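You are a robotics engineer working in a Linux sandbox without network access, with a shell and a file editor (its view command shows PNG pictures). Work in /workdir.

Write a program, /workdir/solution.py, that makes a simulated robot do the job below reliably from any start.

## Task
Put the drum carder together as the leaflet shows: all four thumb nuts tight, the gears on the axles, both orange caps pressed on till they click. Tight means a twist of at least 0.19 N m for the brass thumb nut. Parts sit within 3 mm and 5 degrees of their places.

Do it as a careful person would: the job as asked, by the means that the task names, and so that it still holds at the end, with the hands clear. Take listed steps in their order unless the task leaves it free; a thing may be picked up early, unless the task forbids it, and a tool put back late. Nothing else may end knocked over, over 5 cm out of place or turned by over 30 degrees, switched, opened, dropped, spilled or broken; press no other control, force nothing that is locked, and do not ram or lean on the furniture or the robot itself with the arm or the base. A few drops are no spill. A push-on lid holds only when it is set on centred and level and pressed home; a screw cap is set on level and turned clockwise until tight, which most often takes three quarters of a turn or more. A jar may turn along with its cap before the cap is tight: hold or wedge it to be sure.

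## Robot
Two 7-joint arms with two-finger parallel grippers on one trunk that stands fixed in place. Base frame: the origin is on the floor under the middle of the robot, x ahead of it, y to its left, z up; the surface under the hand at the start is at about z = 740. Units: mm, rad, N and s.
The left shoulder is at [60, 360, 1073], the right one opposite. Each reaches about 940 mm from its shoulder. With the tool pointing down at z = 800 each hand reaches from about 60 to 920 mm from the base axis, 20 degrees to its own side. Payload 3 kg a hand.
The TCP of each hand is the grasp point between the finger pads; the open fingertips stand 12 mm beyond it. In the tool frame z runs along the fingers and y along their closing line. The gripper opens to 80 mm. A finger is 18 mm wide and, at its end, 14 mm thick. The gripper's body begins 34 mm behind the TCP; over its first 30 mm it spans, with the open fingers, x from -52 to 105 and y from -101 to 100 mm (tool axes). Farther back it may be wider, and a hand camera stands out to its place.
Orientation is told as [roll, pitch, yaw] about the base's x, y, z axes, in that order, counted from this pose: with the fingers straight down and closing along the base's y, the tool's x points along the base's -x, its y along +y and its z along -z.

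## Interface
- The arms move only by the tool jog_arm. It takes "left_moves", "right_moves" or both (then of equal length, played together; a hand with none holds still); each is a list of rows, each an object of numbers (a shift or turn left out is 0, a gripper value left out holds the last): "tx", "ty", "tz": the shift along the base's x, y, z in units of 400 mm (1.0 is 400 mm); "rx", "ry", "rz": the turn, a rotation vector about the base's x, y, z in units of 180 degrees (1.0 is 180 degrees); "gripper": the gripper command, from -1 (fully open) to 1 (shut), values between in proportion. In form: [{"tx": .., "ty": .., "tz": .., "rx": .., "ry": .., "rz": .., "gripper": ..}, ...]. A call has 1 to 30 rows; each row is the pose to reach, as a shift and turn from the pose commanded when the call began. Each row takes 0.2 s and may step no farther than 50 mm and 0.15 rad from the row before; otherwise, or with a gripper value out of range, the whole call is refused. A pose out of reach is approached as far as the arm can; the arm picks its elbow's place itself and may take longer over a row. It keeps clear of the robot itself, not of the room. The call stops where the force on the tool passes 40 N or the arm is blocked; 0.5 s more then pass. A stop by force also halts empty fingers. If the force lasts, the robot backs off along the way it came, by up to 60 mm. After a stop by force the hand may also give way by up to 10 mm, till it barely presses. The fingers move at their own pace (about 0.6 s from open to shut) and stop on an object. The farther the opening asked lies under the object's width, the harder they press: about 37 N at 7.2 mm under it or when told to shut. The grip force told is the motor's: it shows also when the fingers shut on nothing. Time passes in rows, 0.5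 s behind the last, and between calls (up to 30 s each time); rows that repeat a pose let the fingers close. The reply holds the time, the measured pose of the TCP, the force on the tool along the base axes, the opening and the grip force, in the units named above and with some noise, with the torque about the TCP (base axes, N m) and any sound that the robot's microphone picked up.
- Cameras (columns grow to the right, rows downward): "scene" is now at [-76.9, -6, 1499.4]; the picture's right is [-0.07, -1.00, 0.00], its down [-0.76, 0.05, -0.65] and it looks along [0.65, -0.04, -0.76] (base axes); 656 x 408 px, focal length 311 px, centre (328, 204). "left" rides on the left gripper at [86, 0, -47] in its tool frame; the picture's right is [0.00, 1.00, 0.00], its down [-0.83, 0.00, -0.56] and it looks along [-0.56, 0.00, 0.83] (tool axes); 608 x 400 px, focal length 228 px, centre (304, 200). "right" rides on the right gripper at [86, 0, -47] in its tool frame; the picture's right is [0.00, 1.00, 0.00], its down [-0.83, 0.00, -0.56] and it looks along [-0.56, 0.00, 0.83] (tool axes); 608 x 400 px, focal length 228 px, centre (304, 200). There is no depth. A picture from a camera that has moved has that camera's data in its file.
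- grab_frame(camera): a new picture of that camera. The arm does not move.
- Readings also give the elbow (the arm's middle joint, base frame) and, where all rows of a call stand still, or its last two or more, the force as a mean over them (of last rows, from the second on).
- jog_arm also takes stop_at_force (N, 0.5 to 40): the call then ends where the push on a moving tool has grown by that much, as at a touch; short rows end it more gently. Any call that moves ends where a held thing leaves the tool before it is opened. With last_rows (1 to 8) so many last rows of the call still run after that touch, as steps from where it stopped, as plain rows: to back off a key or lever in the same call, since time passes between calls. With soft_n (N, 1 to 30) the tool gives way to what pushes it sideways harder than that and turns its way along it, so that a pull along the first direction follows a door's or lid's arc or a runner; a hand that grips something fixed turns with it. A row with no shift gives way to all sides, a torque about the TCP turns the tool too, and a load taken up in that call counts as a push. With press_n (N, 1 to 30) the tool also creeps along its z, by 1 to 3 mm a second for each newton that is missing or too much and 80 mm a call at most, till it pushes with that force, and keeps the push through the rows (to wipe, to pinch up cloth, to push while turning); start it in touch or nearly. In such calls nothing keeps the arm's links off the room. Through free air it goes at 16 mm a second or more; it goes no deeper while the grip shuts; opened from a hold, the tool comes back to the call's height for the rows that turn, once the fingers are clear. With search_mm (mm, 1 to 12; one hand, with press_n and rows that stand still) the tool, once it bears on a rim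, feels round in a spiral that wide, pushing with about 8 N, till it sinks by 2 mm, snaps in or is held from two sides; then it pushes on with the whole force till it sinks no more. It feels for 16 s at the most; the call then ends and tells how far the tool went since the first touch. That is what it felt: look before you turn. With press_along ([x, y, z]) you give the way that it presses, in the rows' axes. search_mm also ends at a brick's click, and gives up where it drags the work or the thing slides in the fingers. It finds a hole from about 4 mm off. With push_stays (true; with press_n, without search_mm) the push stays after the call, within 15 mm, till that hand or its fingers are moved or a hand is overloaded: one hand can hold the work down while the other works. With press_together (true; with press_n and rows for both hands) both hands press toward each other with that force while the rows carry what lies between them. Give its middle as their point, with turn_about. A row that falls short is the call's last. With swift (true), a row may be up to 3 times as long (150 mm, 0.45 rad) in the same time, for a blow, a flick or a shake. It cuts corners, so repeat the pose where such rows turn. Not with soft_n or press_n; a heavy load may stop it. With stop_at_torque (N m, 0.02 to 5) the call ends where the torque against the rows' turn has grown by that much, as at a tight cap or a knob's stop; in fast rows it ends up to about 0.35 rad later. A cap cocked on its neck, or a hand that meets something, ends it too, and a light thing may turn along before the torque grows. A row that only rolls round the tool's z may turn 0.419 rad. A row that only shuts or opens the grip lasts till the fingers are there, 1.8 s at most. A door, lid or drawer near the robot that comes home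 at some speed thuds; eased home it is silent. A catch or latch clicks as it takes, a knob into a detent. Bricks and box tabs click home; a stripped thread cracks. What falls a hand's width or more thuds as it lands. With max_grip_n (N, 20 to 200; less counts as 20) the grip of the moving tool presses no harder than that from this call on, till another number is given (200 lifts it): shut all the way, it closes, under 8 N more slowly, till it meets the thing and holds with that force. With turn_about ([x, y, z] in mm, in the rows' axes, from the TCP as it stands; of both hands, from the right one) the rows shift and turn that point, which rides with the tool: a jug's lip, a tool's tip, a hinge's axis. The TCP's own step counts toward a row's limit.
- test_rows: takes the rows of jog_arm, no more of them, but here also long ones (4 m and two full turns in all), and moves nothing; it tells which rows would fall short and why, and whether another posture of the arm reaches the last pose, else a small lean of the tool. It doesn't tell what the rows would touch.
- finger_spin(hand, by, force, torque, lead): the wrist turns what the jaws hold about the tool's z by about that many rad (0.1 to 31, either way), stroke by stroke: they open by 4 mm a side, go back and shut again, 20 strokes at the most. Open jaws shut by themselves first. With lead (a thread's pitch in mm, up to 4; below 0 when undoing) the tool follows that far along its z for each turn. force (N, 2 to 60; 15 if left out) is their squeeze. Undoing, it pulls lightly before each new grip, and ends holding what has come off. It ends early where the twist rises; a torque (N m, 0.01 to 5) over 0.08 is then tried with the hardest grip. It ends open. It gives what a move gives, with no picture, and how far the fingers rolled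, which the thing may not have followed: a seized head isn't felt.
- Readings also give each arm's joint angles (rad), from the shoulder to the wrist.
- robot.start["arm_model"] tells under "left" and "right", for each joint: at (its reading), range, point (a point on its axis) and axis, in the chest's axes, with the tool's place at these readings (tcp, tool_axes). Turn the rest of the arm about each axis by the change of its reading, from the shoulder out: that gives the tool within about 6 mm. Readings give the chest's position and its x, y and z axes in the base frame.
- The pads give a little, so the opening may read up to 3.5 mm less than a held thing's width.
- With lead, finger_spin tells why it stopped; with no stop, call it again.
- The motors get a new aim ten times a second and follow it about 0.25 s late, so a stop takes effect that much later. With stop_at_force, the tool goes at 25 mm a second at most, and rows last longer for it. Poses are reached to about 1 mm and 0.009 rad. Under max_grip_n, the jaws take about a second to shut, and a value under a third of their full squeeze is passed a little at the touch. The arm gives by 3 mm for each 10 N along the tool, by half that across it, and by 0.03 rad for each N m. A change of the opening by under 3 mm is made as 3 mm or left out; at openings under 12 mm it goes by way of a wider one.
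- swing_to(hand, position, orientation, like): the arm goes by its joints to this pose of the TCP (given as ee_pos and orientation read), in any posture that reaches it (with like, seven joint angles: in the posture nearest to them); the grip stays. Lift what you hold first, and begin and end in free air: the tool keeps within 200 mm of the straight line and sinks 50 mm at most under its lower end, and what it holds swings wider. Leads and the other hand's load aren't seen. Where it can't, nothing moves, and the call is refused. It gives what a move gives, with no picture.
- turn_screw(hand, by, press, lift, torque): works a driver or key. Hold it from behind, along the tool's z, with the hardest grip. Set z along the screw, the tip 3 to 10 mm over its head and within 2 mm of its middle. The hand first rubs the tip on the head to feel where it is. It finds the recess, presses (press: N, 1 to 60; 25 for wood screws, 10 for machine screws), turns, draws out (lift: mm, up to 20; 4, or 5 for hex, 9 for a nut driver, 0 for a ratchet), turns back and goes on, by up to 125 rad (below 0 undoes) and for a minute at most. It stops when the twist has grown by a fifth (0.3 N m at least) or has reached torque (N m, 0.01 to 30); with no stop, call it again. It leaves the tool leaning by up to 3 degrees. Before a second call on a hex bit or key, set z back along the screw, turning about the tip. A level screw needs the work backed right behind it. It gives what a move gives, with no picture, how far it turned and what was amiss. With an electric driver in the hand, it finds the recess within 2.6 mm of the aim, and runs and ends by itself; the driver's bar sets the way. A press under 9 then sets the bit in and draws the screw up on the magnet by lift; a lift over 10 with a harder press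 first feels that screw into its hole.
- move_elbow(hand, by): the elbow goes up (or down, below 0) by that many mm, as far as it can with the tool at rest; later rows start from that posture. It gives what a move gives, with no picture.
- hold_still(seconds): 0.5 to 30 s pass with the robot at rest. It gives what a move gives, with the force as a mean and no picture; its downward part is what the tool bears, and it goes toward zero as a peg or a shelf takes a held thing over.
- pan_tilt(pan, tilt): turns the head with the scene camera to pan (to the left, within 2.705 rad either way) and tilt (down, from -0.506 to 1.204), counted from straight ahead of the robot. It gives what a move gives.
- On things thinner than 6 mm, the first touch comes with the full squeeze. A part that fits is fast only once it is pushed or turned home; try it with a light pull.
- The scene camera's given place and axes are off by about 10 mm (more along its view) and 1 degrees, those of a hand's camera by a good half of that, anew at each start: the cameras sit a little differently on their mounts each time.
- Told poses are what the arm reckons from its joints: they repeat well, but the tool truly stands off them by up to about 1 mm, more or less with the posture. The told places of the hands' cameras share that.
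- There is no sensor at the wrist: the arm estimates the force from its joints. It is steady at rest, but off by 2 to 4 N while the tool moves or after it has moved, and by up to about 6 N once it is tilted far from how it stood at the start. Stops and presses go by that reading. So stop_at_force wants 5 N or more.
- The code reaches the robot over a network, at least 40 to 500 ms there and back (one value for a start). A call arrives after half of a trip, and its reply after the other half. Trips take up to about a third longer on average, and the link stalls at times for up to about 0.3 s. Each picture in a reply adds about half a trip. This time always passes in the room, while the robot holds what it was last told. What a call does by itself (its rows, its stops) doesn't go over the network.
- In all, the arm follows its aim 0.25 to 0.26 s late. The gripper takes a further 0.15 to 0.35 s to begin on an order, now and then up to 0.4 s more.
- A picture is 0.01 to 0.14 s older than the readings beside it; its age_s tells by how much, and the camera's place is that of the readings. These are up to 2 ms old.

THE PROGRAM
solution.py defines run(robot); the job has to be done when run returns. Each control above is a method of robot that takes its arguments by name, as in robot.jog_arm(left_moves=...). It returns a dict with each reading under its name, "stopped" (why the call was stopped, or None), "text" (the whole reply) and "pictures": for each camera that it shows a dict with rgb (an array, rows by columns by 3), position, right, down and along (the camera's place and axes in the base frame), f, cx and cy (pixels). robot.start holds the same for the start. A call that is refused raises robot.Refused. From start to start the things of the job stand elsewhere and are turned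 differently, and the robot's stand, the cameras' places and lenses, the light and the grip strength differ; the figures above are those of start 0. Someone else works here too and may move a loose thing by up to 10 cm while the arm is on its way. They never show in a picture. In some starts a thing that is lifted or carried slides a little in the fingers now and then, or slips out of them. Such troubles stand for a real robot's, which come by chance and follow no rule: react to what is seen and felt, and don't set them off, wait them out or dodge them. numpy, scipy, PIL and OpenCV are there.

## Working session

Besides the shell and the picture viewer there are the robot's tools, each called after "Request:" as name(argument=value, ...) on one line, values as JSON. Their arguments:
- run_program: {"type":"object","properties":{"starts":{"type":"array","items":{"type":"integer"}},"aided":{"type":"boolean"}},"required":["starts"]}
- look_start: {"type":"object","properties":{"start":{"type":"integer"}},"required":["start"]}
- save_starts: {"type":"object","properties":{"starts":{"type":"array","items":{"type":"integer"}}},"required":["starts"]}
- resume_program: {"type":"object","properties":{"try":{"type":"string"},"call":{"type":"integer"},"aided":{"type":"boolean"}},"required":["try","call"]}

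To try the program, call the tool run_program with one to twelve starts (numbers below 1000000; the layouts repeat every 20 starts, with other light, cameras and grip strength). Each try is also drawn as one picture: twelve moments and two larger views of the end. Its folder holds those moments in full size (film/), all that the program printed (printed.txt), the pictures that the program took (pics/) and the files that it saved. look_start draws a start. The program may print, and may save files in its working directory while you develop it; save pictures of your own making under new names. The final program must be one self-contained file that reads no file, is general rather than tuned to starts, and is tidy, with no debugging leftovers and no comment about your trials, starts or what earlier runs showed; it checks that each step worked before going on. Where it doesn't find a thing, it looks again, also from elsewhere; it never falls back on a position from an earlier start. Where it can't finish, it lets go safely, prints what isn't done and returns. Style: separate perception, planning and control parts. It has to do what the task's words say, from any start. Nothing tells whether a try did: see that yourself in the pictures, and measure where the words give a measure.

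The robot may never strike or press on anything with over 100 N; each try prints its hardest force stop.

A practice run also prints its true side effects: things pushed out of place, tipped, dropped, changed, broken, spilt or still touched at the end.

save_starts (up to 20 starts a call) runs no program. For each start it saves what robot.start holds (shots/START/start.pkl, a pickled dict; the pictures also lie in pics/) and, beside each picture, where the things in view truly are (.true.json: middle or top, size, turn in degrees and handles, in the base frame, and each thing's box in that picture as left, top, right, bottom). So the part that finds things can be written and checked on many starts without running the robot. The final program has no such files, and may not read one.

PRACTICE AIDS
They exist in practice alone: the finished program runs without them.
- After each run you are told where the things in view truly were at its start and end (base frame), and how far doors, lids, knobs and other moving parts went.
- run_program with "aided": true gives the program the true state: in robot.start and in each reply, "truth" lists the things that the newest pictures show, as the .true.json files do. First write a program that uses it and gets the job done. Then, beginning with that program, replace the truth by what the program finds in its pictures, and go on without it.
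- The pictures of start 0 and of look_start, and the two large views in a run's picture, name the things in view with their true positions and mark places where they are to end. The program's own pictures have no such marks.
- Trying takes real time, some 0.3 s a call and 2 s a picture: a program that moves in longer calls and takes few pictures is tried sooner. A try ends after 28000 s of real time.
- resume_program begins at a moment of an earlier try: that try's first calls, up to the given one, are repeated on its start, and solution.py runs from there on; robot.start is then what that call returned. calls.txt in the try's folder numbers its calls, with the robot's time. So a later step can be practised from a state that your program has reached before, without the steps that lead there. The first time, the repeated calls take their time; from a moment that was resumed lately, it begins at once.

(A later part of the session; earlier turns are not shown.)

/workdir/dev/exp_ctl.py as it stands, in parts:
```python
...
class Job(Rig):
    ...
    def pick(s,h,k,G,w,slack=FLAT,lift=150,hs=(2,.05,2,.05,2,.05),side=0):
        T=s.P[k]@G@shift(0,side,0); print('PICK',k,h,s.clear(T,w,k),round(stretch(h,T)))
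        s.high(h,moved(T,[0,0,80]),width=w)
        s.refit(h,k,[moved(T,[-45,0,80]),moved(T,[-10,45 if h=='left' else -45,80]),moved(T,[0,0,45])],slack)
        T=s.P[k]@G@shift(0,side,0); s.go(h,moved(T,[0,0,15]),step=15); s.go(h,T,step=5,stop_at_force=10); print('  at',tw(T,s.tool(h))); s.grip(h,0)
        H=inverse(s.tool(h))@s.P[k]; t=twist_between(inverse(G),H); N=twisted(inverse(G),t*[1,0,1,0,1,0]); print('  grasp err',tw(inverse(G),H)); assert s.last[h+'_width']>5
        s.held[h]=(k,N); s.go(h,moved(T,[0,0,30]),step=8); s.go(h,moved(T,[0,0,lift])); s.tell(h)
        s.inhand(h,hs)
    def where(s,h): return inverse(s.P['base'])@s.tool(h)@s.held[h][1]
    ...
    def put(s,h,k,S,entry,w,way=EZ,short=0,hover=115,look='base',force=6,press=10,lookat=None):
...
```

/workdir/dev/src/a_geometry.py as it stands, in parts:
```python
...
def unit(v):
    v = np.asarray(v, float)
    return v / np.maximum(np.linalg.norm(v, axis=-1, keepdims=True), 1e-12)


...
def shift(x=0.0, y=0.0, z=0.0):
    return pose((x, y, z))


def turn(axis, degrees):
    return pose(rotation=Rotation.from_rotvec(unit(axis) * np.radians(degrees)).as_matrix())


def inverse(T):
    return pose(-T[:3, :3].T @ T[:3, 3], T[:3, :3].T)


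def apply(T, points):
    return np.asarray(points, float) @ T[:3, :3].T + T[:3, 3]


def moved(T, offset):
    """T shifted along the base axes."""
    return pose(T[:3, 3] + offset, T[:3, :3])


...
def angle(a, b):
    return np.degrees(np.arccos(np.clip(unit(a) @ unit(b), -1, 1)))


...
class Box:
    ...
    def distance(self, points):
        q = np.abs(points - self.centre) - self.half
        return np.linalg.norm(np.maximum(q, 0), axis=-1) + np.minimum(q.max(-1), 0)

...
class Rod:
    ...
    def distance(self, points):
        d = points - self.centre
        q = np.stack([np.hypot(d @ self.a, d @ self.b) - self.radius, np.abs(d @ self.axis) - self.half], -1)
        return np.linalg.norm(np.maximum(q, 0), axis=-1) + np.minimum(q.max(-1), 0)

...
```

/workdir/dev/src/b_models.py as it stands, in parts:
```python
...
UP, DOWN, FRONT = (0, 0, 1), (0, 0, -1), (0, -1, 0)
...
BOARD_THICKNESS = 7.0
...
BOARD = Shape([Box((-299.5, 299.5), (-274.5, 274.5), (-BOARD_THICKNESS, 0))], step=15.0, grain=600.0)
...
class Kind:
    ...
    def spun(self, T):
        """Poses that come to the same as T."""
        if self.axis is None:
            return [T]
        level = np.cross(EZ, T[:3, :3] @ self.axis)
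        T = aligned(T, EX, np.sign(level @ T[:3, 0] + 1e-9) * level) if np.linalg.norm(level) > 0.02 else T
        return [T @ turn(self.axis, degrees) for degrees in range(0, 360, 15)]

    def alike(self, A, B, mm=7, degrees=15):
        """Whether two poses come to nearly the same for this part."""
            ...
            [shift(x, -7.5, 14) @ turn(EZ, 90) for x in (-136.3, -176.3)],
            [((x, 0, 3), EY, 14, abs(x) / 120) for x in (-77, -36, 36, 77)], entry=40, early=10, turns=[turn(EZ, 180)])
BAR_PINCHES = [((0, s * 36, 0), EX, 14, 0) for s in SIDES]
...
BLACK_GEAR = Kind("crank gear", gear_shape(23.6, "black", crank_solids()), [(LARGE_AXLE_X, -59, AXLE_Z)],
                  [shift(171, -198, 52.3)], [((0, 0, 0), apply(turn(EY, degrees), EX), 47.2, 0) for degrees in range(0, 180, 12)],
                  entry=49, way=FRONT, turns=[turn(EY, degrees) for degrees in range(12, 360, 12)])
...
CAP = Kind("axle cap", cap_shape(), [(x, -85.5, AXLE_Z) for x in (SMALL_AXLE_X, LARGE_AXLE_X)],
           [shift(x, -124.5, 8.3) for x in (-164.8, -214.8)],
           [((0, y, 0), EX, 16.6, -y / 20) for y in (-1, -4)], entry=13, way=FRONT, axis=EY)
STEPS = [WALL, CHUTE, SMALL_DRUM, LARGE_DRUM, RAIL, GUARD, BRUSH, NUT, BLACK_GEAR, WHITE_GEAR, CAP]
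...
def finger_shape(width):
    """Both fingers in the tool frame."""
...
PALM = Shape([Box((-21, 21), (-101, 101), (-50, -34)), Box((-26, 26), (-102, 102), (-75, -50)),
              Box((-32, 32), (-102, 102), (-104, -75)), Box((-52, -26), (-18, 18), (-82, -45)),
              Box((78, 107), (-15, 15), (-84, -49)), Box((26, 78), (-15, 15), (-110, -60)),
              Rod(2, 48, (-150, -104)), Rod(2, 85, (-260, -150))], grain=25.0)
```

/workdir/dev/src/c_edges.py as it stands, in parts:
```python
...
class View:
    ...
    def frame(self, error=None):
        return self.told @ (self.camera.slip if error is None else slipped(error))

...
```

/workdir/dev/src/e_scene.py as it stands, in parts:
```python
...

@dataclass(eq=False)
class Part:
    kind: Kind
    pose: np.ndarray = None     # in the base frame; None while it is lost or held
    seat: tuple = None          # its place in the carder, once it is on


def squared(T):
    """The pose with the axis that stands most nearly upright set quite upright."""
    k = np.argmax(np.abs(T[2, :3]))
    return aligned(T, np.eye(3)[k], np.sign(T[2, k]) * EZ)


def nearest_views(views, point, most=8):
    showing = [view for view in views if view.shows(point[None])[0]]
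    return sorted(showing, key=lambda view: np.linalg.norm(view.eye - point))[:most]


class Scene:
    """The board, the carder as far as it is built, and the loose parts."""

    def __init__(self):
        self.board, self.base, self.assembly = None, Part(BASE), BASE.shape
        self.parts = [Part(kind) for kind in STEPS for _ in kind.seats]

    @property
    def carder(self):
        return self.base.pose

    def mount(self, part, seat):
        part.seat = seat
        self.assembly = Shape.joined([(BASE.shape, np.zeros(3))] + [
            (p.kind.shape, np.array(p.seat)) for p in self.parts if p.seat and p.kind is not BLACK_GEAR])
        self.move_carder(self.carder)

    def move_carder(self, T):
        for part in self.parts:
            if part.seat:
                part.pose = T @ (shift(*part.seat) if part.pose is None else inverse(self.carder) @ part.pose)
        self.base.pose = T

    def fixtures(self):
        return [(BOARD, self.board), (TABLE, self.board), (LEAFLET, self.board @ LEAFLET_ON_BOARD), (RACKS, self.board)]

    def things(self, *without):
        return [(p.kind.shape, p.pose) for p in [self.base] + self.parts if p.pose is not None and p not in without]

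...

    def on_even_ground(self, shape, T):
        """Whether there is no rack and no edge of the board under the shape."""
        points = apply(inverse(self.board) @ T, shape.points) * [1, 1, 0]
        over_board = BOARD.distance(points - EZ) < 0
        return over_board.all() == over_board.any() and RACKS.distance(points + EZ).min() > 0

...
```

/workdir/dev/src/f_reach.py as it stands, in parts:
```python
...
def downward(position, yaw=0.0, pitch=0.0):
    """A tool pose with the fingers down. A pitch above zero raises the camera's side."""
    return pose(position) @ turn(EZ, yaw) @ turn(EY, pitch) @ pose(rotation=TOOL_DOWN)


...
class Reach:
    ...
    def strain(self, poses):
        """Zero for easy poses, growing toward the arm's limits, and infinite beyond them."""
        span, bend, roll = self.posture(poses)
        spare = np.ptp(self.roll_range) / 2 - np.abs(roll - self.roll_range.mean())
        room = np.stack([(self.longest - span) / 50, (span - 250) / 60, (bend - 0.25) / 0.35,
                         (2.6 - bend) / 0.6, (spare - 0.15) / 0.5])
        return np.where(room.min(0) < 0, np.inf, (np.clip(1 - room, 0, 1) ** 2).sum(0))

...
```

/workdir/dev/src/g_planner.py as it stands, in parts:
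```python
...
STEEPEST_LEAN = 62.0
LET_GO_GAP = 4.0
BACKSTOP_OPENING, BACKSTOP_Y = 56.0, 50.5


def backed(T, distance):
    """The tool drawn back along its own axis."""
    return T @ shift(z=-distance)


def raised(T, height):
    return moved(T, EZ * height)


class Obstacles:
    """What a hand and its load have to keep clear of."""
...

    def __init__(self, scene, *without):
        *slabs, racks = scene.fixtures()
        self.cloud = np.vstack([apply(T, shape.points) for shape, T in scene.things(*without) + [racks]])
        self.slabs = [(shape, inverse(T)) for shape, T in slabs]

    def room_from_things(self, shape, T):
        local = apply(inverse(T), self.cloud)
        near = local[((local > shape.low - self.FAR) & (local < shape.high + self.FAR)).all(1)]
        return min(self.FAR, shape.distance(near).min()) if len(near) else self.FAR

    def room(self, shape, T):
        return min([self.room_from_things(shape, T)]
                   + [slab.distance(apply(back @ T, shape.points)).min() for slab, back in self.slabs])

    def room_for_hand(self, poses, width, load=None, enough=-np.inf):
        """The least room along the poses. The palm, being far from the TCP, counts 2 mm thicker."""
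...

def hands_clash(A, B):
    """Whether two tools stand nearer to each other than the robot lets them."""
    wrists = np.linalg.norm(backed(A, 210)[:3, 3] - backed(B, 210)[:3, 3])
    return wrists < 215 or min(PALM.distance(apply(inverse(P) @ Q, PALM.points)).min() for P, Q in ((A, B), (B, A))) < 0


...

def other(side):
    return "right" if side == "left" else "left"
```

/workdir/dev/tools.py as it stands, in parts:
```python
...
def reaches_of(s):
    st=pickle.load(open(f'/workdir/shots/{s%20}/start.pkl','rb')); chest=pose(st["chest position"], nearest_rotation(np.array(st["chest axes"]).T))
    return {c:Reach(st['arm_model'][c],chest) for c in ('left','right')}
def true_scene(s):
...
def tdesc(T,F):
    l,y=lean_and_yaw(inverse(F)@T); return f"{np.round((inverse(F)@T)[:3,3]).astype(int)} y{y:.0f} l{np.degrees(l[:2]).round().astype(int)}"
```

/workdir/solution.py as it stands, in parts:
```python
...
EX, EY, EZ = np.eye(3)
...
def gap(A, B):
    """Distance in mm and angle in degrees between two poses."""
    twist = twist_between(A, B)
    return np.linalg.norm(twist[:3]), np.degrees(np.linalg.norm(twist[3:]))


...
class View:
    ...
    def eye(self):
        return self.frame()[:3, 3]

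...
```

```bash
cd /workdir && ls dev/src_old && cat dev/m1.txt && cat dev/m_survey.txt
```

```text
a_geometry.py
b_models.py
c_edges.py
d_calibration.py
f_reach.py
h_control.py
def note(g): return g.last['text'][g.last['text'].index('head pan')+32:][:260]
def backstop(g,x=-16):
    g.bx=x
    T=g.P['base']@top(g.bx,51,76,-90); h='right'
    g.high(h,moved(g.P['base']@top(g.bx,57,76,-90),[0,0,60]),z=1000,width=80)
    g.go(h,g.P['base']@top(g.bx,57,76,-90),step=15,stop_at_force=10); g.go(h,T,step=3); g.tell(h,T)
def leave(g):
    h='right'; g.go(h,g.P['base']@top(g.bx,57,76,-90),step=3); g.go(h,moved(g.cmd[h],[0,0,70]),step=20); g.park(h)
def slide(g,h,k,S,entry,w,hover,look,bx=-16):
    H=g.held[h][1]; at=lambda z: g.P['base']@moved(S,-EY*z)@inverse(H)
    T=at(hover); g.high(h,moved(T,[0,0,80]))
    B=g.P['base'][:3,:3]
    g.refit(h,look,[moved(T,B@[-40,10,80]),moved(T,B@[40,10,80]),moved(T,B@[0,0,70]),T],slack=(2,2,1,1,.01,1))
    S=pose((g.seat[look]@shift(0,S[1,3],0))[:3,3],S[:3,:3]); g.inhand(h)
    backstop(g,bx); g.look('right'); g.save('hover '+k)
    g.arrive(h,at,entry+7,entry+2)
    depth=lambda:(g.where(h)[:3,3]-S[:3,3])@-EY
    for n in range(3):
        st=g.go(h,moved(g.cmd[h],B@EY*(3+depth())),step=3,stop_at_force=6); g.rep(h,'descend'); print('     R',g.force('right')); g.look(h)
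        if depth()<3.5: break
        g.go(h,g.cmd[h],rest=2,press_n=10,search_mm=3,press_along=list(B@EY)); g.rep(h,'search'); print('     R',g.force('right'),note(g)); g.look(h)
        if depth()<3.5: break
    else: raise SystemExit
    return S
def run(robot):
    g=Job(robot); h='left'
    k='white'; S=shift(-51,-59,56.5); G=turn(EY,-50)@top(0,0,37,180)
    g.high(h,moved(g.P[k]@G,[0,0,120]),width=30)
    g.pick(h,k,G,30,slack=(3,3,1.5,.3,.01,1))
    H=g.held[h][1]; at=lambda z: g.P['base']@moved(S,-EY*z)@inverse(H)
    T=at(58); g.high(h,moved(T,[0,0,80])); B=g.P['base'][:3,:3]
    g.refit(h,'base',[moved(T,B@[-40,10,80]),moved(T,B@[40,10,80]),moved(T,B@[0,0,70])])
    g.refit(h,'small',[moved(T,B@[-40,10,80]),moved(T,B@[40,10,80]),moved(T,B@[0,0,70]),T],slack=(2,2,1,1,.01,1))
    S=shift((g.seat['small']@shift(0,-90,0))[0,3],-59,57); g.inhand(h); backstop(g,15); g.arrive(h,at,56,51)
    depth=lambda:(g.where(h)[:3,3]-S[:3,3])@-EY
    st=g.go(h,moved(g.cmd[h],B@EY*(depth()-12)),step=3,stop_at_force=6); g.rep(h,'descend')
    if st:
        g.go(h,g.cmd[h],rest=2,press_n=5,search_mm=3,press_along=list(B@EY)); g.rep(h,'search'); print('     R',g.force('right')); g.look(h)
        g.go(h,moved(g.cmd[h],B@EY*(depth()-12)),step=3,stop_at_force=6); g.rep(h,'descend')
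    assert depth()<20
    g.grip(h,22); W=g.tool(h)@g.held[h][1]; leave(g); d=depth()
    g.go(h,*[W@turn(EY,a)@top(0,0,39,180) for a in (-40,-30,-20,-10,0,8)]); g.grip(h,0)
    st=g.go(h,moved(g.cmd[h],B@EY*(d+2)),step=3,stop_at_force=6); print('home',(inverse(g.P['base'])@g.tool(h))[:3,3],st is not None); g.look(h)
    g.grip(h,18); g.held[h]=None; g.seat[k]=S; g.setbase(g.P['base']); g.go(h,moved(g.cmd[h],g.cmd[h][:3,2]*-40),step=10); g.look(h); g.save('white')
    for k,x,ax,ge in (('cap1',-51,'small','white'),('cap0',18,'large','black')):
        S=shift(x,-85.5,56.5); g.pick(h,k,top(0,-4,7.5,-90,25),34,slack=(3,3,.3,.1,.01,3))
        H=g.held[h][1]; at=lambda z: g.P['base']@moved(S,-EY*z)@inverse(H); B=g.P['base'][:3,:3]
        T=at(25); g.high(h,moved(T,[0,0,100])); W=[moved(T,B@[-40,-50,100]),moved(T,B@[40,-50,100]),moved(T,B@[0,-40,40])]
        g.refit(h,'base',W); g.refit(h,ge,W,slack=(2,3,1,1,.01,1)); g.go(h,T)
        c=g.seat[ge][:3,3]; S=shift(c[0],-85.5,c[2]); g.inhand(h); backstop(g); g.arrive(h,at,22,16); g.save('cap hover'); g.look(h)
        g.go(h,at(-2),step=2,stop_at_force=6); g.rep(h,'touch'); g.look(h)
        for i in range(12):
            g.go(h,moved(g.cmd[h],B@EY*2)); g.rep(h,'push'); print(g.force('right'),note(g)) if note(g).strip() else 0
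            if np.linalg.norm(g.force(h))>32: break
        g.look(h); g.go(h,moved(g.cmd[h],-B@EY*.33*np.linalg.norm(g.force(h))*.8)); g.grip(h,34); g.look(h); g.held[h]=None; g.seat[k]=S
        g.go(h,moved(g.cmd[h],g.cmd[h][:3,2]*-40),step=10); g.go(h,moved(g.cmd[h],B@[0,-40,20])); g.look(h); leave(g)
SURVEY=[(380,380,-10,20),(520,300,-60,15),(600,160,-130,10),(500,60,-175,0),(470,-60,-90,10),(380,60,-15,0),(480,120,50,20),(470,220,-20,35)]
def run(robot):
    import time
    link=Link(robot); A={s:Arm(link,s) for s in ('left','right')}
    sg=dict(left=1,right=-1)
    def go(a,T):
        st=a.move(*a.reach.sweep(a.aim,T)); print(a.side,link.state['time'],np.round(gap(T,a.tool),2),np.round(a.reach.posture(T),2),a.reading('joint angles'),st)
    park=lambda s: downward((380,sg[s]*560,1050))
    go(A['left'],park('left'))
    for s in ('right','left'):
        for x,y,yaw,p in SURVEY:
            go(A[s],downward((x,sg[s]*y,990),sg[s]*yaw,p)); A[s].look()
        if s=='right': go(A[s],park(s))
    print(time.time())
```

```bash
cd /workdir && rm -f dev/state_*.pkl && python - <<'EOF'
import re
p='dev/src/g_planner.py'
s=open(p).read()
head=s[:s.index('@dataclass(eq=False)\nclass Hold')]
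head=head.replace('''def hands_clash(A, B):
    """Whether two tools stand nearer to each other than the robot lets them."""
    wrists = np.linalg.norm(backed(A, 210)[:3, 3] - backed(B, 210)[:3, 3])
    return wrists < 215 or min(PALM.distance(apply(inverse(P) @ Q, PALM.points)).min() for P, Q in ((A, B), (B, A))) < 0
''','''def hands_apart(A, B):
    """Whether the wrists behind two tools keep the distance that the robot asks for."""
    return np.linalg.norm(backed(np.asarray(A), 210)[..., :3, 3] - backed(B, 210)[:3, 3], axis=-1) > 221
''')
head=head.replace('''BACKSTOP_OPENING, BACKSTOP_Y = 56.0, 50.5
''','''BACKSTOP_OPENING, BACKSTOP_Y, BACKSTOP_PLACES = 56.0, 50.7, (-12, 0, 12)
SPARE_SPOTS = [(x, y) for y in (-120, -250) for x in range(-90, 200, 70)]
''')
head=head.replace('''def backed(T''','''def other(side):
    return "right" if side == "left" else "left"


def backed(T''',1)
tail='''@dataclass(eq=False)
class Hold:
    """The tool's pose in a part's frame."""
    tool: np.ndarray
    width: float
    cost: float = 0.0


@functools.lru_cache(None)
def holds_of(kind):
    holds = []
    for point, closing, width, drawback in kind.pinches:
        square = np.cross(closing, EY if abs(closing[1]) < 0.5 else EX)
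        for degrees, depth in itertools.product(range(0, 360, 5), (3, 6, 8.5)):
            z = apply(turn(closing, degrees), unit(square))
            tools = [pose(np.array(point) - depth * z, np.column_stack([np.cross(y, z), y, z])) for y in (closing, -closing)]
            points = apply(inverse(tools[0]), kind.shape.points)
            if points[:, 2].min() > -32 or PALM.distance(points).min() > 2:
                if finger_shape(round(width + 1)).distance(points).min() > 0:
                    holds += [Hold(tool, width, drawback + (depth - 3) / 15) for tool in tools]
    return holds


@dataclass(eq=False)
class Goal:
    """Where a part is to be put: a seat in the carder, or a spot on the board."""
    frame: np.ndarray           # the carder's or the board's pose
    place: np.ndarray           # the part's pose in that frame
    entry: float                # how far from there it first meets anything
    way: tuple = UP
    seat: tuple = None
    early: float = 0.0
    backed_up: bool = False     # whether the other hand has to stand behind the carder
    cost: float = 0.0

    @property
    def outward(self):
        return self.frame[:3, :3] @ self.way

    def pose(self, out=0.0):
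        """The part's pose in the base frame while it is still so far out."""
        return moved(self.frame @ self.place, out * self.outward)


@dataclass(eq=False)
class Pick:
    part: Part
    pose: np.ndarray
    opening: float


@dataclass(eq=False)
class Put:
    goal: Goal
    short: float                # how far before the goal the fingers have to let go
    backstop: float = None      # where along the carder the other hand stands behind it


@dataclass(eq=False)
class Plan:
    side: str
    hold: Hold
    pick: Pick
    put: Put


def backstop_pose(carder, x, distance=0.0):
    return carder @ downward((x, BACKSTOP_Y + distance, 76), -90)


def crowding(room):
    return 1.5 * (max(0.0, 4.5 - room) / 3.5) ** 2 if room >= 0.9 else np.inf


def cheapest(own, tables, examiners, allowance=0.25, patience=2500):
    """The row, with a column out of each table, at which the costs add up to the least.

    The tables hold lower bounds. Examining a cell tells its further cost and a result, and is done
    only for cells that promise to gain more than the allowance. Returns the row and the results."""
    tables, results = [table + allowance for table in tables], [{} for _ in tables]
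    totals = own + sum(table.min(1) for table in tables)
    for spent in range(2 * patience):
        row = totals.argmin()
        if not np.isfinite(totals[row]):
            break
        cells = [(row, table[row].argmin()) for table in tables]
        unknown = [k for k, cell in enumerate(cells) if cell not in results[k]]
        if not unknown:
            return row, [known[cell] for known, cell in zip(results, cells)]
        k = unknown[0]
        extra, results[k][cells[k]] = examiners[k](*cells[k])
        tables[k][cells[k]] += extra - allowance - 20 * spent / patience
        totals[row] = own[row] + sum(table[row].min() for table in tables)
    return None, None


class Planner:
    def __init__(self, scene, reaches):
        self.scene, self.reaches, self.failures = scene, reaches, []

    def seat_goals(self, kind):
        """The free seats for a kind of part, each way round that it fits."""
        return [Goal(self.scene.carder, T, kind.entry - kind.thread, kind.way, seat, kind.early, kind.way == FRONT,
                     min(2.0, (gap(np.eye(4), way_round)[1] / 60) ** 2))
                for seat in self.scene.free_seats(kind) for way_round in [np.eye(4), *kind.turns]
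                for T in kind.spun(pose(np.array(seat) + kind.thread * np.array(kind.way)) @ way_round)]

    def home_goal(self, part, seat, out):
        """The seat of a part that is already half on."""
        kind = part.kind
        place = pose(np.array(seat) + kind.thread * np.array(kind.way), (inverse(self.scene.carder) @ part.pose)[:3, :3])
        return Goal(self.scene.carder, place, out - kind.thread - 10, kind.way, seat, backed_up=kind is CAP)

    def spare_goals(self, part):
        """Places on the board where a part can be set down, to be taken anew."""
        kind, board = part.kind, self.scene.board
        goals = [Goal(board, T, 15) for rack in kind.racks for T in kind.spun(rack)]
        if not goals:
            goals = [Goal(board, shift(x, y, -kind.shape.low[2]) @ turn(EZ, yaw), 5, cost=0 if y > -200 else 1)
                     for x, y in SPARE_SPOTS for yaw in (range(0, 360, 15) if kind.axis is not None else (-30, 0, 30))]
        around = Obstacles(self.scene, part, racks=not kind.racks)
        return [goal for goal in goals if around.room_from_things(kind.shape, goal.pose()) > (5 if kind.racks else 25)]

    def effort(self, side, tools, offsets):
        """What it costs an arm to stand at each of the poses and to move off by the offsets."""
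        lean, cant = np.degrees(np.arccos(np.clip([-tools[..., 2, 2], tools[..., 2, 1]], -1, 1)))
        cost = np.where(lean < STEEPEST_LEAN, (lean / 45) ** 2 + np.abs(cant - 90) / 25, np.inf)
        off, fair = tools.copy(), np.isfinite(cost)
        off[..., :3, 3] += offsets
        cost[fair] += sum(self.reaches[side].strain(T[fair]) for T in (tools, off)) / 2
        for failed_side, failed in self.failures:
            if failed_side == side:
                cost += 1.0 * (np.abs((tools - failed) * [1, 1, 1, 0.02]).max((-1, -2)) < 0.4)
        return cost

    def backstops(self, side):
        """The places at which the other hand can stand behind the carder, with its poses there."""
        poses = {x: backstop_pose(self.scene.carder, x) for x in BACKSTOP_PLACES}
        return {x: T for x, T in poses.items() if np.isfinite(self.reaches[other(side)].strain([T, raised(T, 50)])).all()}

    def put_efforts(self, side, holds, goals):
        tools = np.array([hold.tool for hold in holds])[:, None]
        cost = self.effort(side, np.array([goal.pose() for goal in goals]) @ tools,
                           np.array([goal.outward * (goal.entry + 10) for goal in goals]))
        if goals[0].backed_up:
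            nearest = np.array([goal.pose(goal.early / 2) for goal in goals]) @ tools
            cost[~np.any([hands_apart(nearest, T) for T in self.backstops(side).values()] + [cost < 0], 0)] = np.inf
        return cost + [goal.cost for goal in goals]

    def examine_pick(self, part, part_pose, hold, lifted):
        tool, options = part_pose @ hold.tool, []
        for finger_gap, drawback in ((8, 0.0), (4.5, 0.5)):
            opening = min(80.0, hold.width + 2 * finger_gap)
            room = self.obstacles().room_for_hand([backed(tool, d) for d in (0, 10, 25, 50)], opening, enough=0.9)
            options.append((drawback + crowding(room), opening))
            if room > 4.5:
                break
        cost, opening = min(options)
        if lifted and np.isfinite(cost):
            cost += 0 if self.obstacles(part).room_for_hand([raised(tool, d) for d in (12, 30, 60)], hold.width) > 0.9 else np.inf
        return cost, Pick(part, part_pose, opening)

    def examine_put(self, side, part, goal, hold):
        around = self.obstacles(part)
        places = sorted(self.backstops(side).items(), key=lambda item: abs(item[0] - goal.place[0, 3])) if goal.backed_up else []
        for short in np.arange(0, goal.early + 1, 2.0):
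            tool = goal.pose(short) @ hold.tool
            backstop = next((x for x, T in places if hands_apart(tool, T)), None)
            if backstop is not None or not goal.backed_up:
                room = around.room_for_hand([backed(tool, d) for d in (0, 10, 25, 50)], hold.width + 2 * LET_GO_GAP, enough=0.9)
                if room >= (0.9 if short + 2 > goal.early else 2.0):
                    way_in = [goal.pose(d) @ hold.tool for d in np.linspace(short, goal.entry + 10, 6)]
                    room = min(room, around.room_for_hand(way_in, hold.width, enough=0.9))
                    return short / 15 + crowding(room), Put(goal, short, backstop)
        return np.inf, None

    def transfer(self, parts, goals, lifted=True):
        """The cheapest plan that takes one of the parts to one of the goals, or None."""
        if not parts or not goals:
            return None
        self.obstacles = functools.lru_cache(None)(functools.partial(Obstacles, self.scene))
        kind, holds = parts[0].kind, holds_of(parts[0].kind)
        sources = [(part, T) for part in parts for T in (kind.spun(part.pose) if lifted else [part.pose])]
        tools = np.array([T for _, T in sources]) @ np.array([hold.tool for hold in holds])[:, None]
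        rows = list(itertools.product(self.reaches, holds))
        row, found = cheapest(
            np.array([hold.cost for _, hold in rows]),
            [np.vstack([self.effort(side, tools, 60 * EZ) for side in self.reaches]),
             np.vstack([self.put_efforts(side, holds, goals) for side in self.reaches])],
            [lambda row, k: self.examine_pick(*sources[k], rows[row][1], lifted),
             lambda row, k: self.examine_put(rows[row][0], None if lifted else parts[0], goals[k], rows[row][1])])
        return found and Plan(*rows[row], *found)

    def placing(self, side, hold, goals):
        """The cheapest way to put a part that is already held on one of the goals, or None."""
        if not goals:
            return None
        self.obstacles = functools.lru_cache(None)(functools.partial(Obstacles, self.scene))
        _, found = cheapest(np.zeros(1), [self.put_efforts(side, [hold], goals)],
                            [lambda _, k: self.examine_put(side, None, goals[k], hold)])
        return found and found[0]
'''
head=head.replace('''    def __init__(self, scene, *without):
        *slabs, racks = scene.fixtures()
        self.cloud = np.vstack([apply(T, shape.points) for shape, T in scene.things(*without) + [racks]])
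''','''    def __init__(self, scene, *without, racks=True):
        *slabs, the_racks = scene.fixtures()
        self.cloud = np.vstack([apply(T, shape.points) for shape, T in scene.things(*without) + [the_racks] * racks])
''')
open(p,'w').write(head+tail)
p='dev/src/e_scene.py'
s=open(p).read()
s=s.replace('''    def mount(self, part, seat):''','''    def loose(self, kind):
        return [part for part in self.parts if part.kind is kind and not part.seat]

    def free_seats(self, kind):
        return [seat for seat in kind.seats if not any(part.kind is kind and part.seat == seat for part in self.parts)]

    def mount(self, part, seat):''')
open(p,'w').write(s)
EOF
cat > dev/plan_test.py <<'EOF'
exec(open('dev/tools.py').read())
import time
for s in map(int,sys.argv[1:]):
    sc=true_scene(s); pl=Planner(sc,reaches_of(s)); print('start',s,sc.board[:2,3])
    for kind in STEPS:
        t=time.time(); holds_of(kind); th=time.time()-t
        for _ in kind.seats:
            t=time.time(); parts=sc.loose(kind)
            P=pl.transfer(parts,pl.seat_goals(kind))
            if P is None: print(' ',kind.name,'NONE',round(time.time()-t,1)); part,seat=parts[0],sc.free_seats(kind)[0]
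            else:
                part,seat=P.pick.part,P.put.goal.seat
                print(f'  {kind.name:12s}',P.side[0],'pick',tdesc(P.pick.pose@P.hold.tool,sc.board),'o%.0f'%P.pick.opening,'| put',tdesc(P.put.goal.pose()@P.hold.tool,sc.carder),'short',P.put.short,'bs',P.put.backstop,'gc %.1f'%P.put.goal.cost,round(th,1),round(time.time()-t,1))
            part.pose=sc.carder@shift(*seat); sc.mount(part,seat)
EOF
export OMP_NUM_THREADS=1; python dev/plan_test.py 0 > /tmp/a.txt 2>&1 & python dev/plan_test.py 4 > /tmp/b.txt 2>&1; wait; cat /tmp/a.txt /tmp/b.txt
```

```text
start 0 [ 650.8  -125.13]
  side wall    l pick [-268   -7   58] y90 l[-5  0] o30 | put [  0 -34  55] y-0 l[0 5] short 0.0 bs None gc 0.0 0.8 0.3
  side wall    r pick [-222   -8   58] y-90 l[15  0] o30 | put [-1 34 55] y-180 l[  0 -15] short 0.0 bs None gc 0.0 0.8 0.1
  feed chute   r pick [-270 -198   42] y180 l[0 0] o66 | put [-110    0   42] y180 l[0 0] short 0.0 bs None gc 0.0 0.5 0.1
  small drum   r pick [ 261 -148   38] y-90 l[-10   0] o56 | put [-49   1  65] y-89 l[-10  15] short 0.0 bs None gc 0.0 0.3 1.5
  large drum   r pick [225  35  77] y180 l[ 0 -5] o66 | put [11  0 84] y180 l[ 0 -5] short 0.0 bs None gc 0.0 0.6 0.1
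  bearing rail r pick [-176  -84   20] y-90 l[0 0] o30 | put [-77  34  75] y180 l[0 0] short 8.0 bs None gc 0.0 0.6 0.7
  bearing rail r pick [-136  -86   19] y-90 l[40  0] o30 | put [-79 -34  74] y-180 l[  0 -40] short 4.0 bs None gc 0.0 0.6 3.8
  drum guard   r pick [-186 -235   20] y90 l[5 0] o30 | put [-76 -37  89] y90 l[5 0] short 2.0 bs None gc 0.0 0.3 2.1
  brush bar    r pick [-118 -235   18] y-90 l[0 0] o30 | put [ 76 -36  87] y-90 l[0 0] short 4.0 bs None gc 0.0 0.2 1.6
  thumb nut    r pick [-209 -311    8] y-72 l[0 0] o41 | put [-76 -34 108] y60 l[0 0] short 0.0 bs None gc 0.0 0.1 3.7
  thumb nut    r pick [ 136 -119   15] y112 l[-9 -4] o41 | put [ 77 -33 108] y30 l[-5  9] short 0.0 bs None gc 0.0 0.1 2.6
  thumb nut    l pick [ -57 -286    9] y90 l[-9  0] o41 | put [-75  32 108] y-75 l[19  5] short 0.0 bs None gc 0.0 0.1 1.3
  thumb nut    r pick [-131 -282    9] y90 l[-12   0] o41 | put [ 74  33 108] y-150 l[ 12 -22] short 0.0 bs None gc 0.0 0.1 1.0
  crank gear   l pick [ 172 -200   55] y-93 l[30 11] o63 | put [ 18 -60  59] y-90 l[30  0] short 0.0 bs 0 gc 0.0 2.7 0.6
  white gear   l pick [  55 -198   90] y-0 l[0 5] o26 | put [-89 -59  72] y-0 l[  0 -40] short 12.0 bs -12 gc 0.0 0.2 3.5
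  axle cap     l pick [-165 -129   17] y90 l[5 0] o33 | put [-55 -90  64] y91 l[  5 -30] short 0.0 bs -12 gc 0.0 0.1 1.2
  axle cap NONE 10.8
start 4 [600.8   24.87]
  side wall    l pick [-222   -7   58] y90 l[-5  0] o30 | put [  0 -34  55] y-0 l[0 5] short 0.0 bs None gc 0.0 0.8 0.1
  side wall    l pick [-268   -7   58] y90 l[-5  0] o30 | put [ 0 34 55] y-0 l[0 5] short 0.0 bs None gc 0.0 0.8 0.1
  feed chute   l pick [-209 -296   39] y36 l[-5 21] o66 | put [-111    0   42] y180 l[  0 -25] short 0.0 bs None gc 0.0 0.5 0.1
  small drum   l pick [ 261 -149   33] y-90 l[0 0] o56 | put [-51   0  60] y-90 l[0 0] short 0.0 bs None gc 0.0 0.3 0.1
  large drum   r pick [219  35  75] y180 l[ 0 -5] o66 | put [ 5  0 81] y180 l[ 0 -5] short 0.0 bs None gc 0.0 0.6 0.1
  bearing rail l pick [-176  -84   20] y90 l[-5  0] o30 | put [-77  34  75] y-0 l[0 5] short 6.0 bs None gc 0.0 0.6 1.0
  bearing rail l pick [-136   70   23] y90 l[-5  0] o30 | put [ 78 -34  78] y-0 l[0 5] short 0.0 bs None gc 0.0 0.6 0.7
  drum guard   r pick [-186 -163   18] y-90 l[5 0] o30 | put [-76  35  87] y-90 l[5 0] short 4.0 bs None gc 0.0 0.3 2.3
  brush bar    r pick [-118 -163   18] y90 l[5 0] o30 | put [76 35 87] y90 l[5 0] short 4.0 bs None gc 0.0 0.3 1.7
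  thumb nut    l pick [-251 -179   15] y102 l[-10  -2] o41 | put [ 76  33 108] y-75 l[10  3] short 0.0 bs None gc 0.0 0.1 5.9
  thumb nut    l pick [  99 -142   15] y112 l[-14  -6] o41 | put [-75 -33 108] y30 l[-8 13] short 0.0 bs None gc 0.0 0.1 6.5
  thumb nut    r pick [ -63 -286   12] y-90 l[25  0] o34 | put [-74  35 108] y-165 l[-6 24] short 0.0 bs None gc 0.0 0.1 0.6
  thumb nut    r pick [-112 -284   11] y-90 l[19  0] o41 | put [ 78 -33 108] y-150 l[-12  22] short 0.0 bs None gc 0.0 0.1 0.2
  crank gear   r pick [ 172 -200   55] y-93 l[30 11] o63 | put [ 18 -61  59] y-90 l[30  0] short 0.0 bs 0 gc 0.0 1.9 0.7
  white gear   l pick [  48 -198   85] y-0 l[0 5] o26 | put [-90 -59  63] y-0 l[  0 -40] short 14.0 bs -12 gc 0.0 0.1 4.5
  axle cap     r pick [-165 -131   16] y-90 l[20  0] o33 | put [-51 -92  64] y-90 l[20  0] short 0.0 bs 0 gc 0.0 0.2 1.1
  axle cap NONE 20.7
```

```bash
cd /workdir && python - <<'EOF'
p='dev/src/g_planner.py'
s=open(p).read()
s=s.replace('''        return min([self.room_from_things(shape, T)]
                   + [slab.distance(apply(back @ T, shape.points)).min() for slab, back in self.slabs])
''','''        """A light touch on the board or the table does no harm, so these count 2 mm farther off."""
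        *grounds, leaflet = (slab.distance(apply(back @ T, shape.points)).min() for slab, back in self.slabs)
        return min(self.room_from_things(shape, T), leaflet, min(grounds) + 2 * (min(grounds) > LEAST_ROOM))
''')
s=s.replace('''LET_GO_GAP = 4.0
''','''LET_GO_GAP = 4.0
LEAST_ROOM = 0.9
''')
s=s.replace('room >= 0.9 else','room >= LEAST_ROOM else').replace('enough=0.9','enough=LEAST_ROOM').replace('hold.width) > 0.9','hold.width) > LEAST_ROOM').replace('(0.9 if short','(LEAST_ROOM if short')
s=s.replace('''            points = apply(inverse(tools[0]), kind.shape.points)
            if points[:, 2].min() > -32 or PALM.distance(points).min() > 2:
                if finger_shape(round(width + 1)).distance(points).min() > 0:
                    holds += [Hold(tool, width, drawback + (depth - 3) / 15) for tool in tools]
''','''            if closing is kind.axis and angle(z, -np.array(point)) > 1:
                continue
            points = apply(inverse(tools[0]), kind.shape.points)
            if PALM.distance(points).min() > 2 and finger_shape(round(width + 1)).distance(points).min() > 0:
                holds += [Hold(tool, width, drawback + (depth - 3) / 15) for tool in tools]
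''')
s=s.replace('np.abs(cant - 90) / 25','np.abs(cant - 90) / 15')
s=s.replace('''    def backstops(self, side):''','''    def pick_efforts(self, side, holds, sources):
        tools = np.array([T for _, T in sources]) @ np.array([hold.tool for hold in holds])[:, None]
        half_span = np.array([hold.width for hold in holds])[:, None] / 2 + 18
        tip = tools[..., 2, 3] + 12 * tools[..., 2, 2] - 9 * np.abs(tools[..., 2, 0]) - half_span * np.abs(tools[..., 2, 1])
        ground = np.array([self.scene.ground_under(part.kind.shape, T) for part, T in sources])
        return np.where(tip > ground + LEAST_ROOM, self.effort(side, tools, 60 * EZ), np.inf)

    def backstops(self, side):''')
s=s.replace('''        tools = np.array([T for _, T in sources]) @ np.array([hold.tool for hold in holds])[:, None]
        rows =''','''        rows =''')
s=s.replace("[np.vstack([self.effort(side, tools, 60 * EZ) for side in self.reaches]),","[np.vstack([self.pick_efforts(side, holds, sources) for side in self.reaches]),")
open(p,'w').write(s)
p='dev/src/e_scene.py'
s=open(p).read()
s=s.replace('''    def on_even_ground(''','''    def ground_under(self, shape, T):
        """The height of the board if the shape lies wholly over it, else that of the table."""
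        over_board = BOARD.distance(apply(inverse(self.board) @ T, shape.points) * [1, 1, 0] - EZ) < 0
        return self.board[2, 3] - (0 if over_board.all() else BOARD_THICKNESS)

    def on_even_ground(''')
open(p,'w').write(s)
p='dev/src/b_models.py'
s=open(p).read()
s=s.replace('for degrees in range(0, 360, 15)]\n\n    def alike','for degrees in range(0, 360, 10)]\n\n    def alike')
s=s.replace('for x in (-77, -36, 36, 77)]','for x in (-81, -36, 36, 78)]')
s=s.replace('EX), 47.2, 0)','EX), 46, 0)')
open(p,'w').write(s)
EOF
export OMP_NUM_THREADS=1; python dev/plan_test.py 0 > /tmp/a.txt 2>&1 & python dev/plan_test.py 4 > /tmp/b.txt 2>&1; wait; cat /tmp/a.txt /tmp/b.txt
```

```text
start 0 [ 650.8  -125.13]
  side wall    l pick [-268   -7   58] y90 l[-5  0] o30 | put [  0 -34  55] y-0 l[0 5] short 0.0 bs None gc 0.0 0.8 0.2
  side wall    r pick [-222   -8   58] y-90 l[15  0] o30 | put [-1 34 55] y-180 l[  0 -15] short 0.0 bs None gc 0.0 0.8 0.1
  feed chute   r pick [-270 -198   42] y180 l[0 0] o66 | put [-110    0   42] y180 l[0 0] short 0.0 bs None gc 0.0 0.8 0.1
  small drum   r pick [ 261 -148   36] y-90 l[-5  0] o56 | put [-51   1  62] y-90 l[-5  0] short 0.0 bs None gc 0.0 0.4 2.2
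  large drum   r pick [232  35  78] y180 l[0 0] o66 | put [18  0 84] y180 l[0 0] short 0.0 bs None gc 0.0 0.0 0.1
  bearing rail r pick [-176  -89   20] y-90 l[5 0] o30 | put [-81 -34  75] y180 l[ 0 -5] short 2.0 bs None gc 0.0 0.8 1.1
  bearing rail r pick [-136  -92   22] y-90 l[35  0] o30 | put [84 34 77] y-0 l[ 0 35] short 0.0 bs None gc 2.0 0.8 3.2
  drum guard   r pick [-186 -235   20] y90 l[5 0] o30 | put [-76 -37  89] y90 l[5 0] short 2.0 bs None gc 0.0 0.4 2.2
  brush bar    r pick [-118 -162   18] y-90 l[0 0] o30 | put [76 36 87] y-90 l[0 0] short 4.0 bs None gc 0.0 0.4 1.0
  thumb nut    r pick [-209 -311    8] y-72 l[0 0] o41 | put [-76 -34 108] y60 l[0 0] short 0.0 bs None gc 0.0 0.2 0.5
  thumb nut    r pick [ 136 -119   15] y117 l[-13  -7] o41 | put [ 77 -33 108] y30 l[-8 13] short 0.0 bs None gc 0.0 0.2 3.3
  thumb nut    l pick [ -57 -286    9] y-90 l[-9  0] o41 | put [-78  33 108] y40 l[ 13 -15] short 0.0 bs None gc 0.0 0.2 0.4
  thumb nut    r pick [-131 -282    9] y90 l[-12   0] o41 | put [ 74  34 108] y170 l[ -4 -25] short 0.0 bs None gc 0.0 0.2 0.4
Traceback (most recent call last):
  File "/workdir/dev/plan_test.py", line 9, in <module>
    P=pl.transfer(parts,pl.seat_goals(kind))
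  File "all", line 1400, in transfer
  File "all", line 1343, in pick_efforts
ValueError: matmul: Input operand 1 has a mismatch in its core dimension 0, with gufunc signature (n?,k),(k,m?)->(n?,m?) (size 0 is different from 4)
start 4 [600.8   24.87]
  side wall    l pick [-222   -7   58] y90 l[-5  0] o30 | put [  0 -34  55] y-0 l[0 5] short 0.0 bs None gc 0.0 0.9 0.1
  side wall    l pick [-268   -7   58] y90 l[-5  0] o30 | put [ 0 34 55] y-0 l[0 5] short 0.0 bs None gc 0.0 0.9 0.1
  feed chute   l pick [-209 -296   39] y36 l[-5 21] o66 | put [-111    0   42] y180 l[  0 -25] short 0.0 bs None gc 0.0 0.9 0.1
  small drum   l pick [ 261 -149   33] y-90 l[0 0] o56 | put [-51   0  60] y-90 l[0 0] short 0.0 bs None gc 0.0 0.4 0.1
  large drum   r pick [227  35  78] y-180 l[  0 -10] o66 | put [18  0 84] y180 l[0 0] short 0.0 bs None gc 0.0 0.0 0.1
  bearing rail l pick [-176   70   23] y90 l[0 0] o30 | put [ 78 -34  78] y-0 l[0 0] short 0.0 bs None gc 0.0 0.8 1.4
  bearing rail l pick [-136   71   23] y90 l[-5  0] o30 | put [79 34 78] y-0 l[0 5] short 0.0 bs None gc 0.0 0.8 0.7
  drum guard   l pick [-186 -162   20] y90 l[-5  0] o30 | put [-76  37  89] y90 l[-5  0] short 2.0 bs None gc 0.0 0.4 2.4
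  brush bar    r pick [-118 -163   18] y-90 l[0 0] o30 | put [76 36 87] y-90 l[0 0] short 4.0 bs None gc 0.0 0.3 1.0
  thumb nut    l pick [-251 -179   15] y102 l[-10  -2] o41 | put [-77 -34 108] y170 l[ -2 -10] short 0.0 bs None gc 0.0 0.1 1.8
  thumb nut    l pick [  99 -142   15] y112 l[-14  -6] o41 | put [-78  34 108] y170 l[ -3 -15] short 0.0 bs None gc 0.0 0.1 2.2
  thumb nut    r pick [ -63 -286   12] y-90 l[30  0] o34 | put [ 78  35 108] y-150 l[-10  17] short 0.0 bs None gc 0.0 0.1 0.7
  thumb nut    r pick [-112 -284   11] y-90 l[24  0] o41 | put [ 78 -33 108] y-140 l[-13  15] short 0.0 bs None gc 0.0 0.1 0.1
Traceback (most recent call last):
  File "/workdir/dev/plan_test.py", line 9, in <module>
    P=pl.transfer(parts,pl.seat_goals(kind))
  File "all", line 1400, in transfer
  File "all", line 1343, in pick_efforts
ValueError: matmul: Input operand 1 has a mismatch in its core dimension 0, with gufunc signature (n?,k),(k,m?)->(n?,m?) (size 0 is different from 4)
```

```bash
cd /workdir && sed -i 's/EX), 46, 0)/EX), 47.2, 0)/' dev/src/b_models.py && export OMP_NUM_THREADS=1; python dev/plan_test.py 0 1 2 3 5 6 7 8 9 10 > /tmp/a.txt 2>&1 & python dev/plan_test.py 4 11 12 13 14 15 16 17 18 19 > /tmp/b.txt 2>&1; wait; cat /tmp/a.txt /tmp/b.txt > /tmp/c.txt; grep -c . /tmp/c.txt; grep -E "NONE|Error" /tmp/c.txt; grep -E "start|gear|cap" /tmp/c.txt | cut -c1-125 | head -50
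```

```text
360
  axle cap NONE 2.1
  thumb nut NONE 37.5
  axle cap NONE 6.5
  axle cap NONE 3.8
  thumb nut NONE 40.2
  axle cap NONE 2.5
  thumb nut NONE 27.7
  axle cap NONE 1.2
  axle cap NONE 3.1
  thumb nut NONE 39.8
  axle cap NONE 4.0
  thumb nut NONE 30.2
  axle cap NONE 2.7
  thumb nut NONE 19.5
  axle cap NONE 1.4
  thumb nut NONE 21.3
  side wall NONE 0.0
  thumb nut NONE 50.7
  thumb nut NONE 15.6
  axle cap NONE 1.7
  thumb nut NONE 27.2
  axle cap NONE 2.3
start 0 [ 650.8  -125.13]
  crank gear   l pick [ 172 -200   55] y-93 l[30 11] o63 | put [ 18 -60  59] y-90 l[30  0] short 0.0 bs 0 gc 0.0 3.8 0.7
  white gear   l pick [  71 -198   95] y-0 l[0 0] o26 | put [-72 -59  93] y0 l[  0 -30] short 20.0 bs 12 gc 0.0 0.0 1.7
  axle cap     l pick [-165 -129   17] y90 l[5 0] o33 | put [-55 -90  64] y91 l[  5 -30] short 0.0 bs -12 gc 0.0 0.3 1.4
  axle cap NONE 2.1
start 1 [650.8  -25.13]
  crank gear   r pick [ 172 -200   55] y-93 l[30 11] o63 | put [ 18 -60  59] y-90 l[30  0] short 0.0 bs 0 gc 0.0 0.0 1.7
  white gear   l pick [  71 -198   95] y-0 l[0 0] o26 | put [-72 -59  93] y0 l[  0 -30] short 20.0 bs 12 gc 0.0 0.0 1.6
  axle cap     r pick [-165 -131   16] y-90 l[20  0] o33 | put [-51 -92  64] y-90 l[20  0] short 0.0 bs 0 gc 0.0 0.0 0.7
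  axle cap     r pick [-215 -132   16] y-90 l[25  0] o33 | put [ 18 -93  64] y-90 l[25  0] short 0.0 bs 12 gc 0.0 0.0 0.4
start 2 [600.8  -75.13]
  crank gear   r pick [ 172 -200   55] y-93 l[30 11] o63 | put [ 18 -60  59] y-90 l[30  0] short 0.0 bs 0 gc 0.0 0.0 2.0
  white gear   r pick [  64 -198   94] y-180 l[  0 -10] o26 | put [-72 -59  93] y-180 l[  0 -30] short 20.0 bs 12 gc 0.0 0.0 
  axle cap     r pick [-215 -131   16] y-90 l[20  0] o33 | put [-51 -92  64] y-90 l[20  0] short 0.0 bs 0 gc 0.0 0.0 0.7
  axle cap     r pick [-165 -132   16] y-90 l[25  0] o33 | put [ 18 -93  64] y-90 l[25  0] short 0.0 bs 12 gc 0.0 0.0 0.5
start 3 [650.8   74.87]
  crank gear   r pick [ 172 -199   55] y-93 l[30 11] o63 | put [ 18 -61  59] y-90 l[30  0] short 0.0 bs 0 gc 0.0 0.0 1.5
  white gear   l pick [  78 -198   94] y0 l[ 0 10] o26 | put [-72 -59  93] y0 l[  0 -30] short 20.0 bs 12 gc 0.0 0.0 2.5
  axle cap NONE 6.5
  axle cap NONE 3.8
start 5 [600.8  -75.13]
  crank gear   r pick [ 172 -200   55] y-93 l[30 11] o63 | put [ 18 -60  59] y-90 l[30  0] short 0.0 bs 0 gc 0.0 0.0 2.4
  white gear   r pick [  64 -198   94] y-180 l[  0 -10] o26 | put [-72 -59  93] y-180 l[  0 -30] short 20.0 bs 12 gc 0.0 0.0 
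  axle cap     r pick [-215 -131   16] y-90 l[20  0] o33 | put [-51 -92  64] y-90 l[20  0] short 0.0 bs 0 gc 0.0 0.0 0.7
  axle cap     r pick [-165 -132   16] y-90 l[25  0] o33 | put [ 18 -93  64] y-90 l[25  0] short 0.0 bs 12 gc 0.0 0.0 0.4
start 6 [700.8  -25.13]
  crank gear   l pick [ 172 -201   58] y-93 l[25 11] o63 | put [ 20 -62  61] y-95 l[26 22] short 0.0 bs 12 gc 0.0 0.0 1.3
  white gear   l pick [  71 -198   95] y-0 l[0 0] o26 | put [-72 -59  93] y0 l[  0 -30] short 20.0 bs 12 gc 0.0 0.0 1.3
  axle cap     l pick [-215 -129   17] y90 l[5 0] o33 | put [-55 -90  64] y91 l[  5 -30] short 0.0 bs -12 gc 0.0 0.0 1.2
  axle cap NONE 2.5
start 7 [650.8  -75.13]
  crank gear   l pick [ 172 -199   55] y-93 l[25 11] o63 | put [ 19 -60  59] y-95 l[26 22] short 0.0 bs 12 gc 0.0 0.0 2.1
  white gear   l pick [  71 -198   95] y-0 l[0 0] o26 | put [-72 -59  93] y0 l[  0 -30] short 20.0 bs 12 gc 0.0 0.0 1.9
  axle cap     l pick [-215 -131   16] y-90 l[20  0] o33 | put [ 19 -92  64] y-92 l[20 10] short 0.0 bs 0 gc 0.0 0.0 0.6
  axle cap     l pick [-165 -129   17] y90 l[5 0] o33 | put [-55 -90  64] y91 l[  5 -30] short 0.0 bs -12 gc 0.0 0.0 1.5
start 8 [ 600.8  -125.13]
  crank gear   l pick [ 172 -200   55] y-93 l[30 11] o63 | put [ 18 -60  59] y-90 l[30  0] short 0.0 bs 0 gc 0.0 0.0 0.7
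  white gear   l pick [  71 -198   95] y-0 l[0 0] o26 | put [-72 -59  93] y0 l[  0 -30] short 20.0 bs 12 gc 0.0 0.0 1.7
  axle cap     l pick [-165 -129   17] y90 l[5 0] o33 | put [-55 -90  64] y91 l[  5 -30] short 0.0 bs -12 gc 0.0 0.0 1.3
  axle cap NONE 1.2
start 9 [650.8  -75.13]
  crank gear   l pick [ 172 -199   55] y-93 l[25 11] o63 | put [ 19 -60  59] y-95 l[26 22] short 0.0 bs 12 gc 0.0 0.0 1.4
  white gear   l pick [  71 -198   95] y-0 l[0 0] o26 | put [-72 -59  93] y0 l[  0 -30] short 20.0 bs 12 gc 0.0 0.0 1.5
  axle cap     l pick [-215 -131   16] y-90 l[20  0] o33 | put [ 19 -92  64] y-92 l[20 10] short 0.0 bs 0 gc 0.0 0.0 0.4
  axle cap     l pick [-165 -129   17] y90 l[5 0] o33 | put [-55 -90  64] y91 l[  5 -30] short 0.0 bs -12 gc 0.0 0.0 1.3
start 10 [600.8  -25.13]
  crank gear   r pick [ 172 -200   55] y-93 l[30 11] o63 | put [ 18 -60  59] y-90 l[30  0] short 0.0 bs 0 gc 0.0 0.0 0.7
  white gear   r pick [  64 -198   94] y-180 l[  0 -10] o26 | put [-72 -59  93] y-180 l[  0 -30] short 20.0 bs 12 gc 0.0 0.0 
  axle cap     r pick [-165 -131   16] y-90 l[20  0] o33 | put [-51 -92  64] y-90 l[20  0] short 0.0 bs 0 gc 0.0 0.0 0.4
  axle cap     r pick [-215 -132   16] y-90 l[25  0] o33 | put [ 18 -93  64] y-90 l[25  0] short 0.0 bs 12 gc 0.0 0.0 0.3
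```

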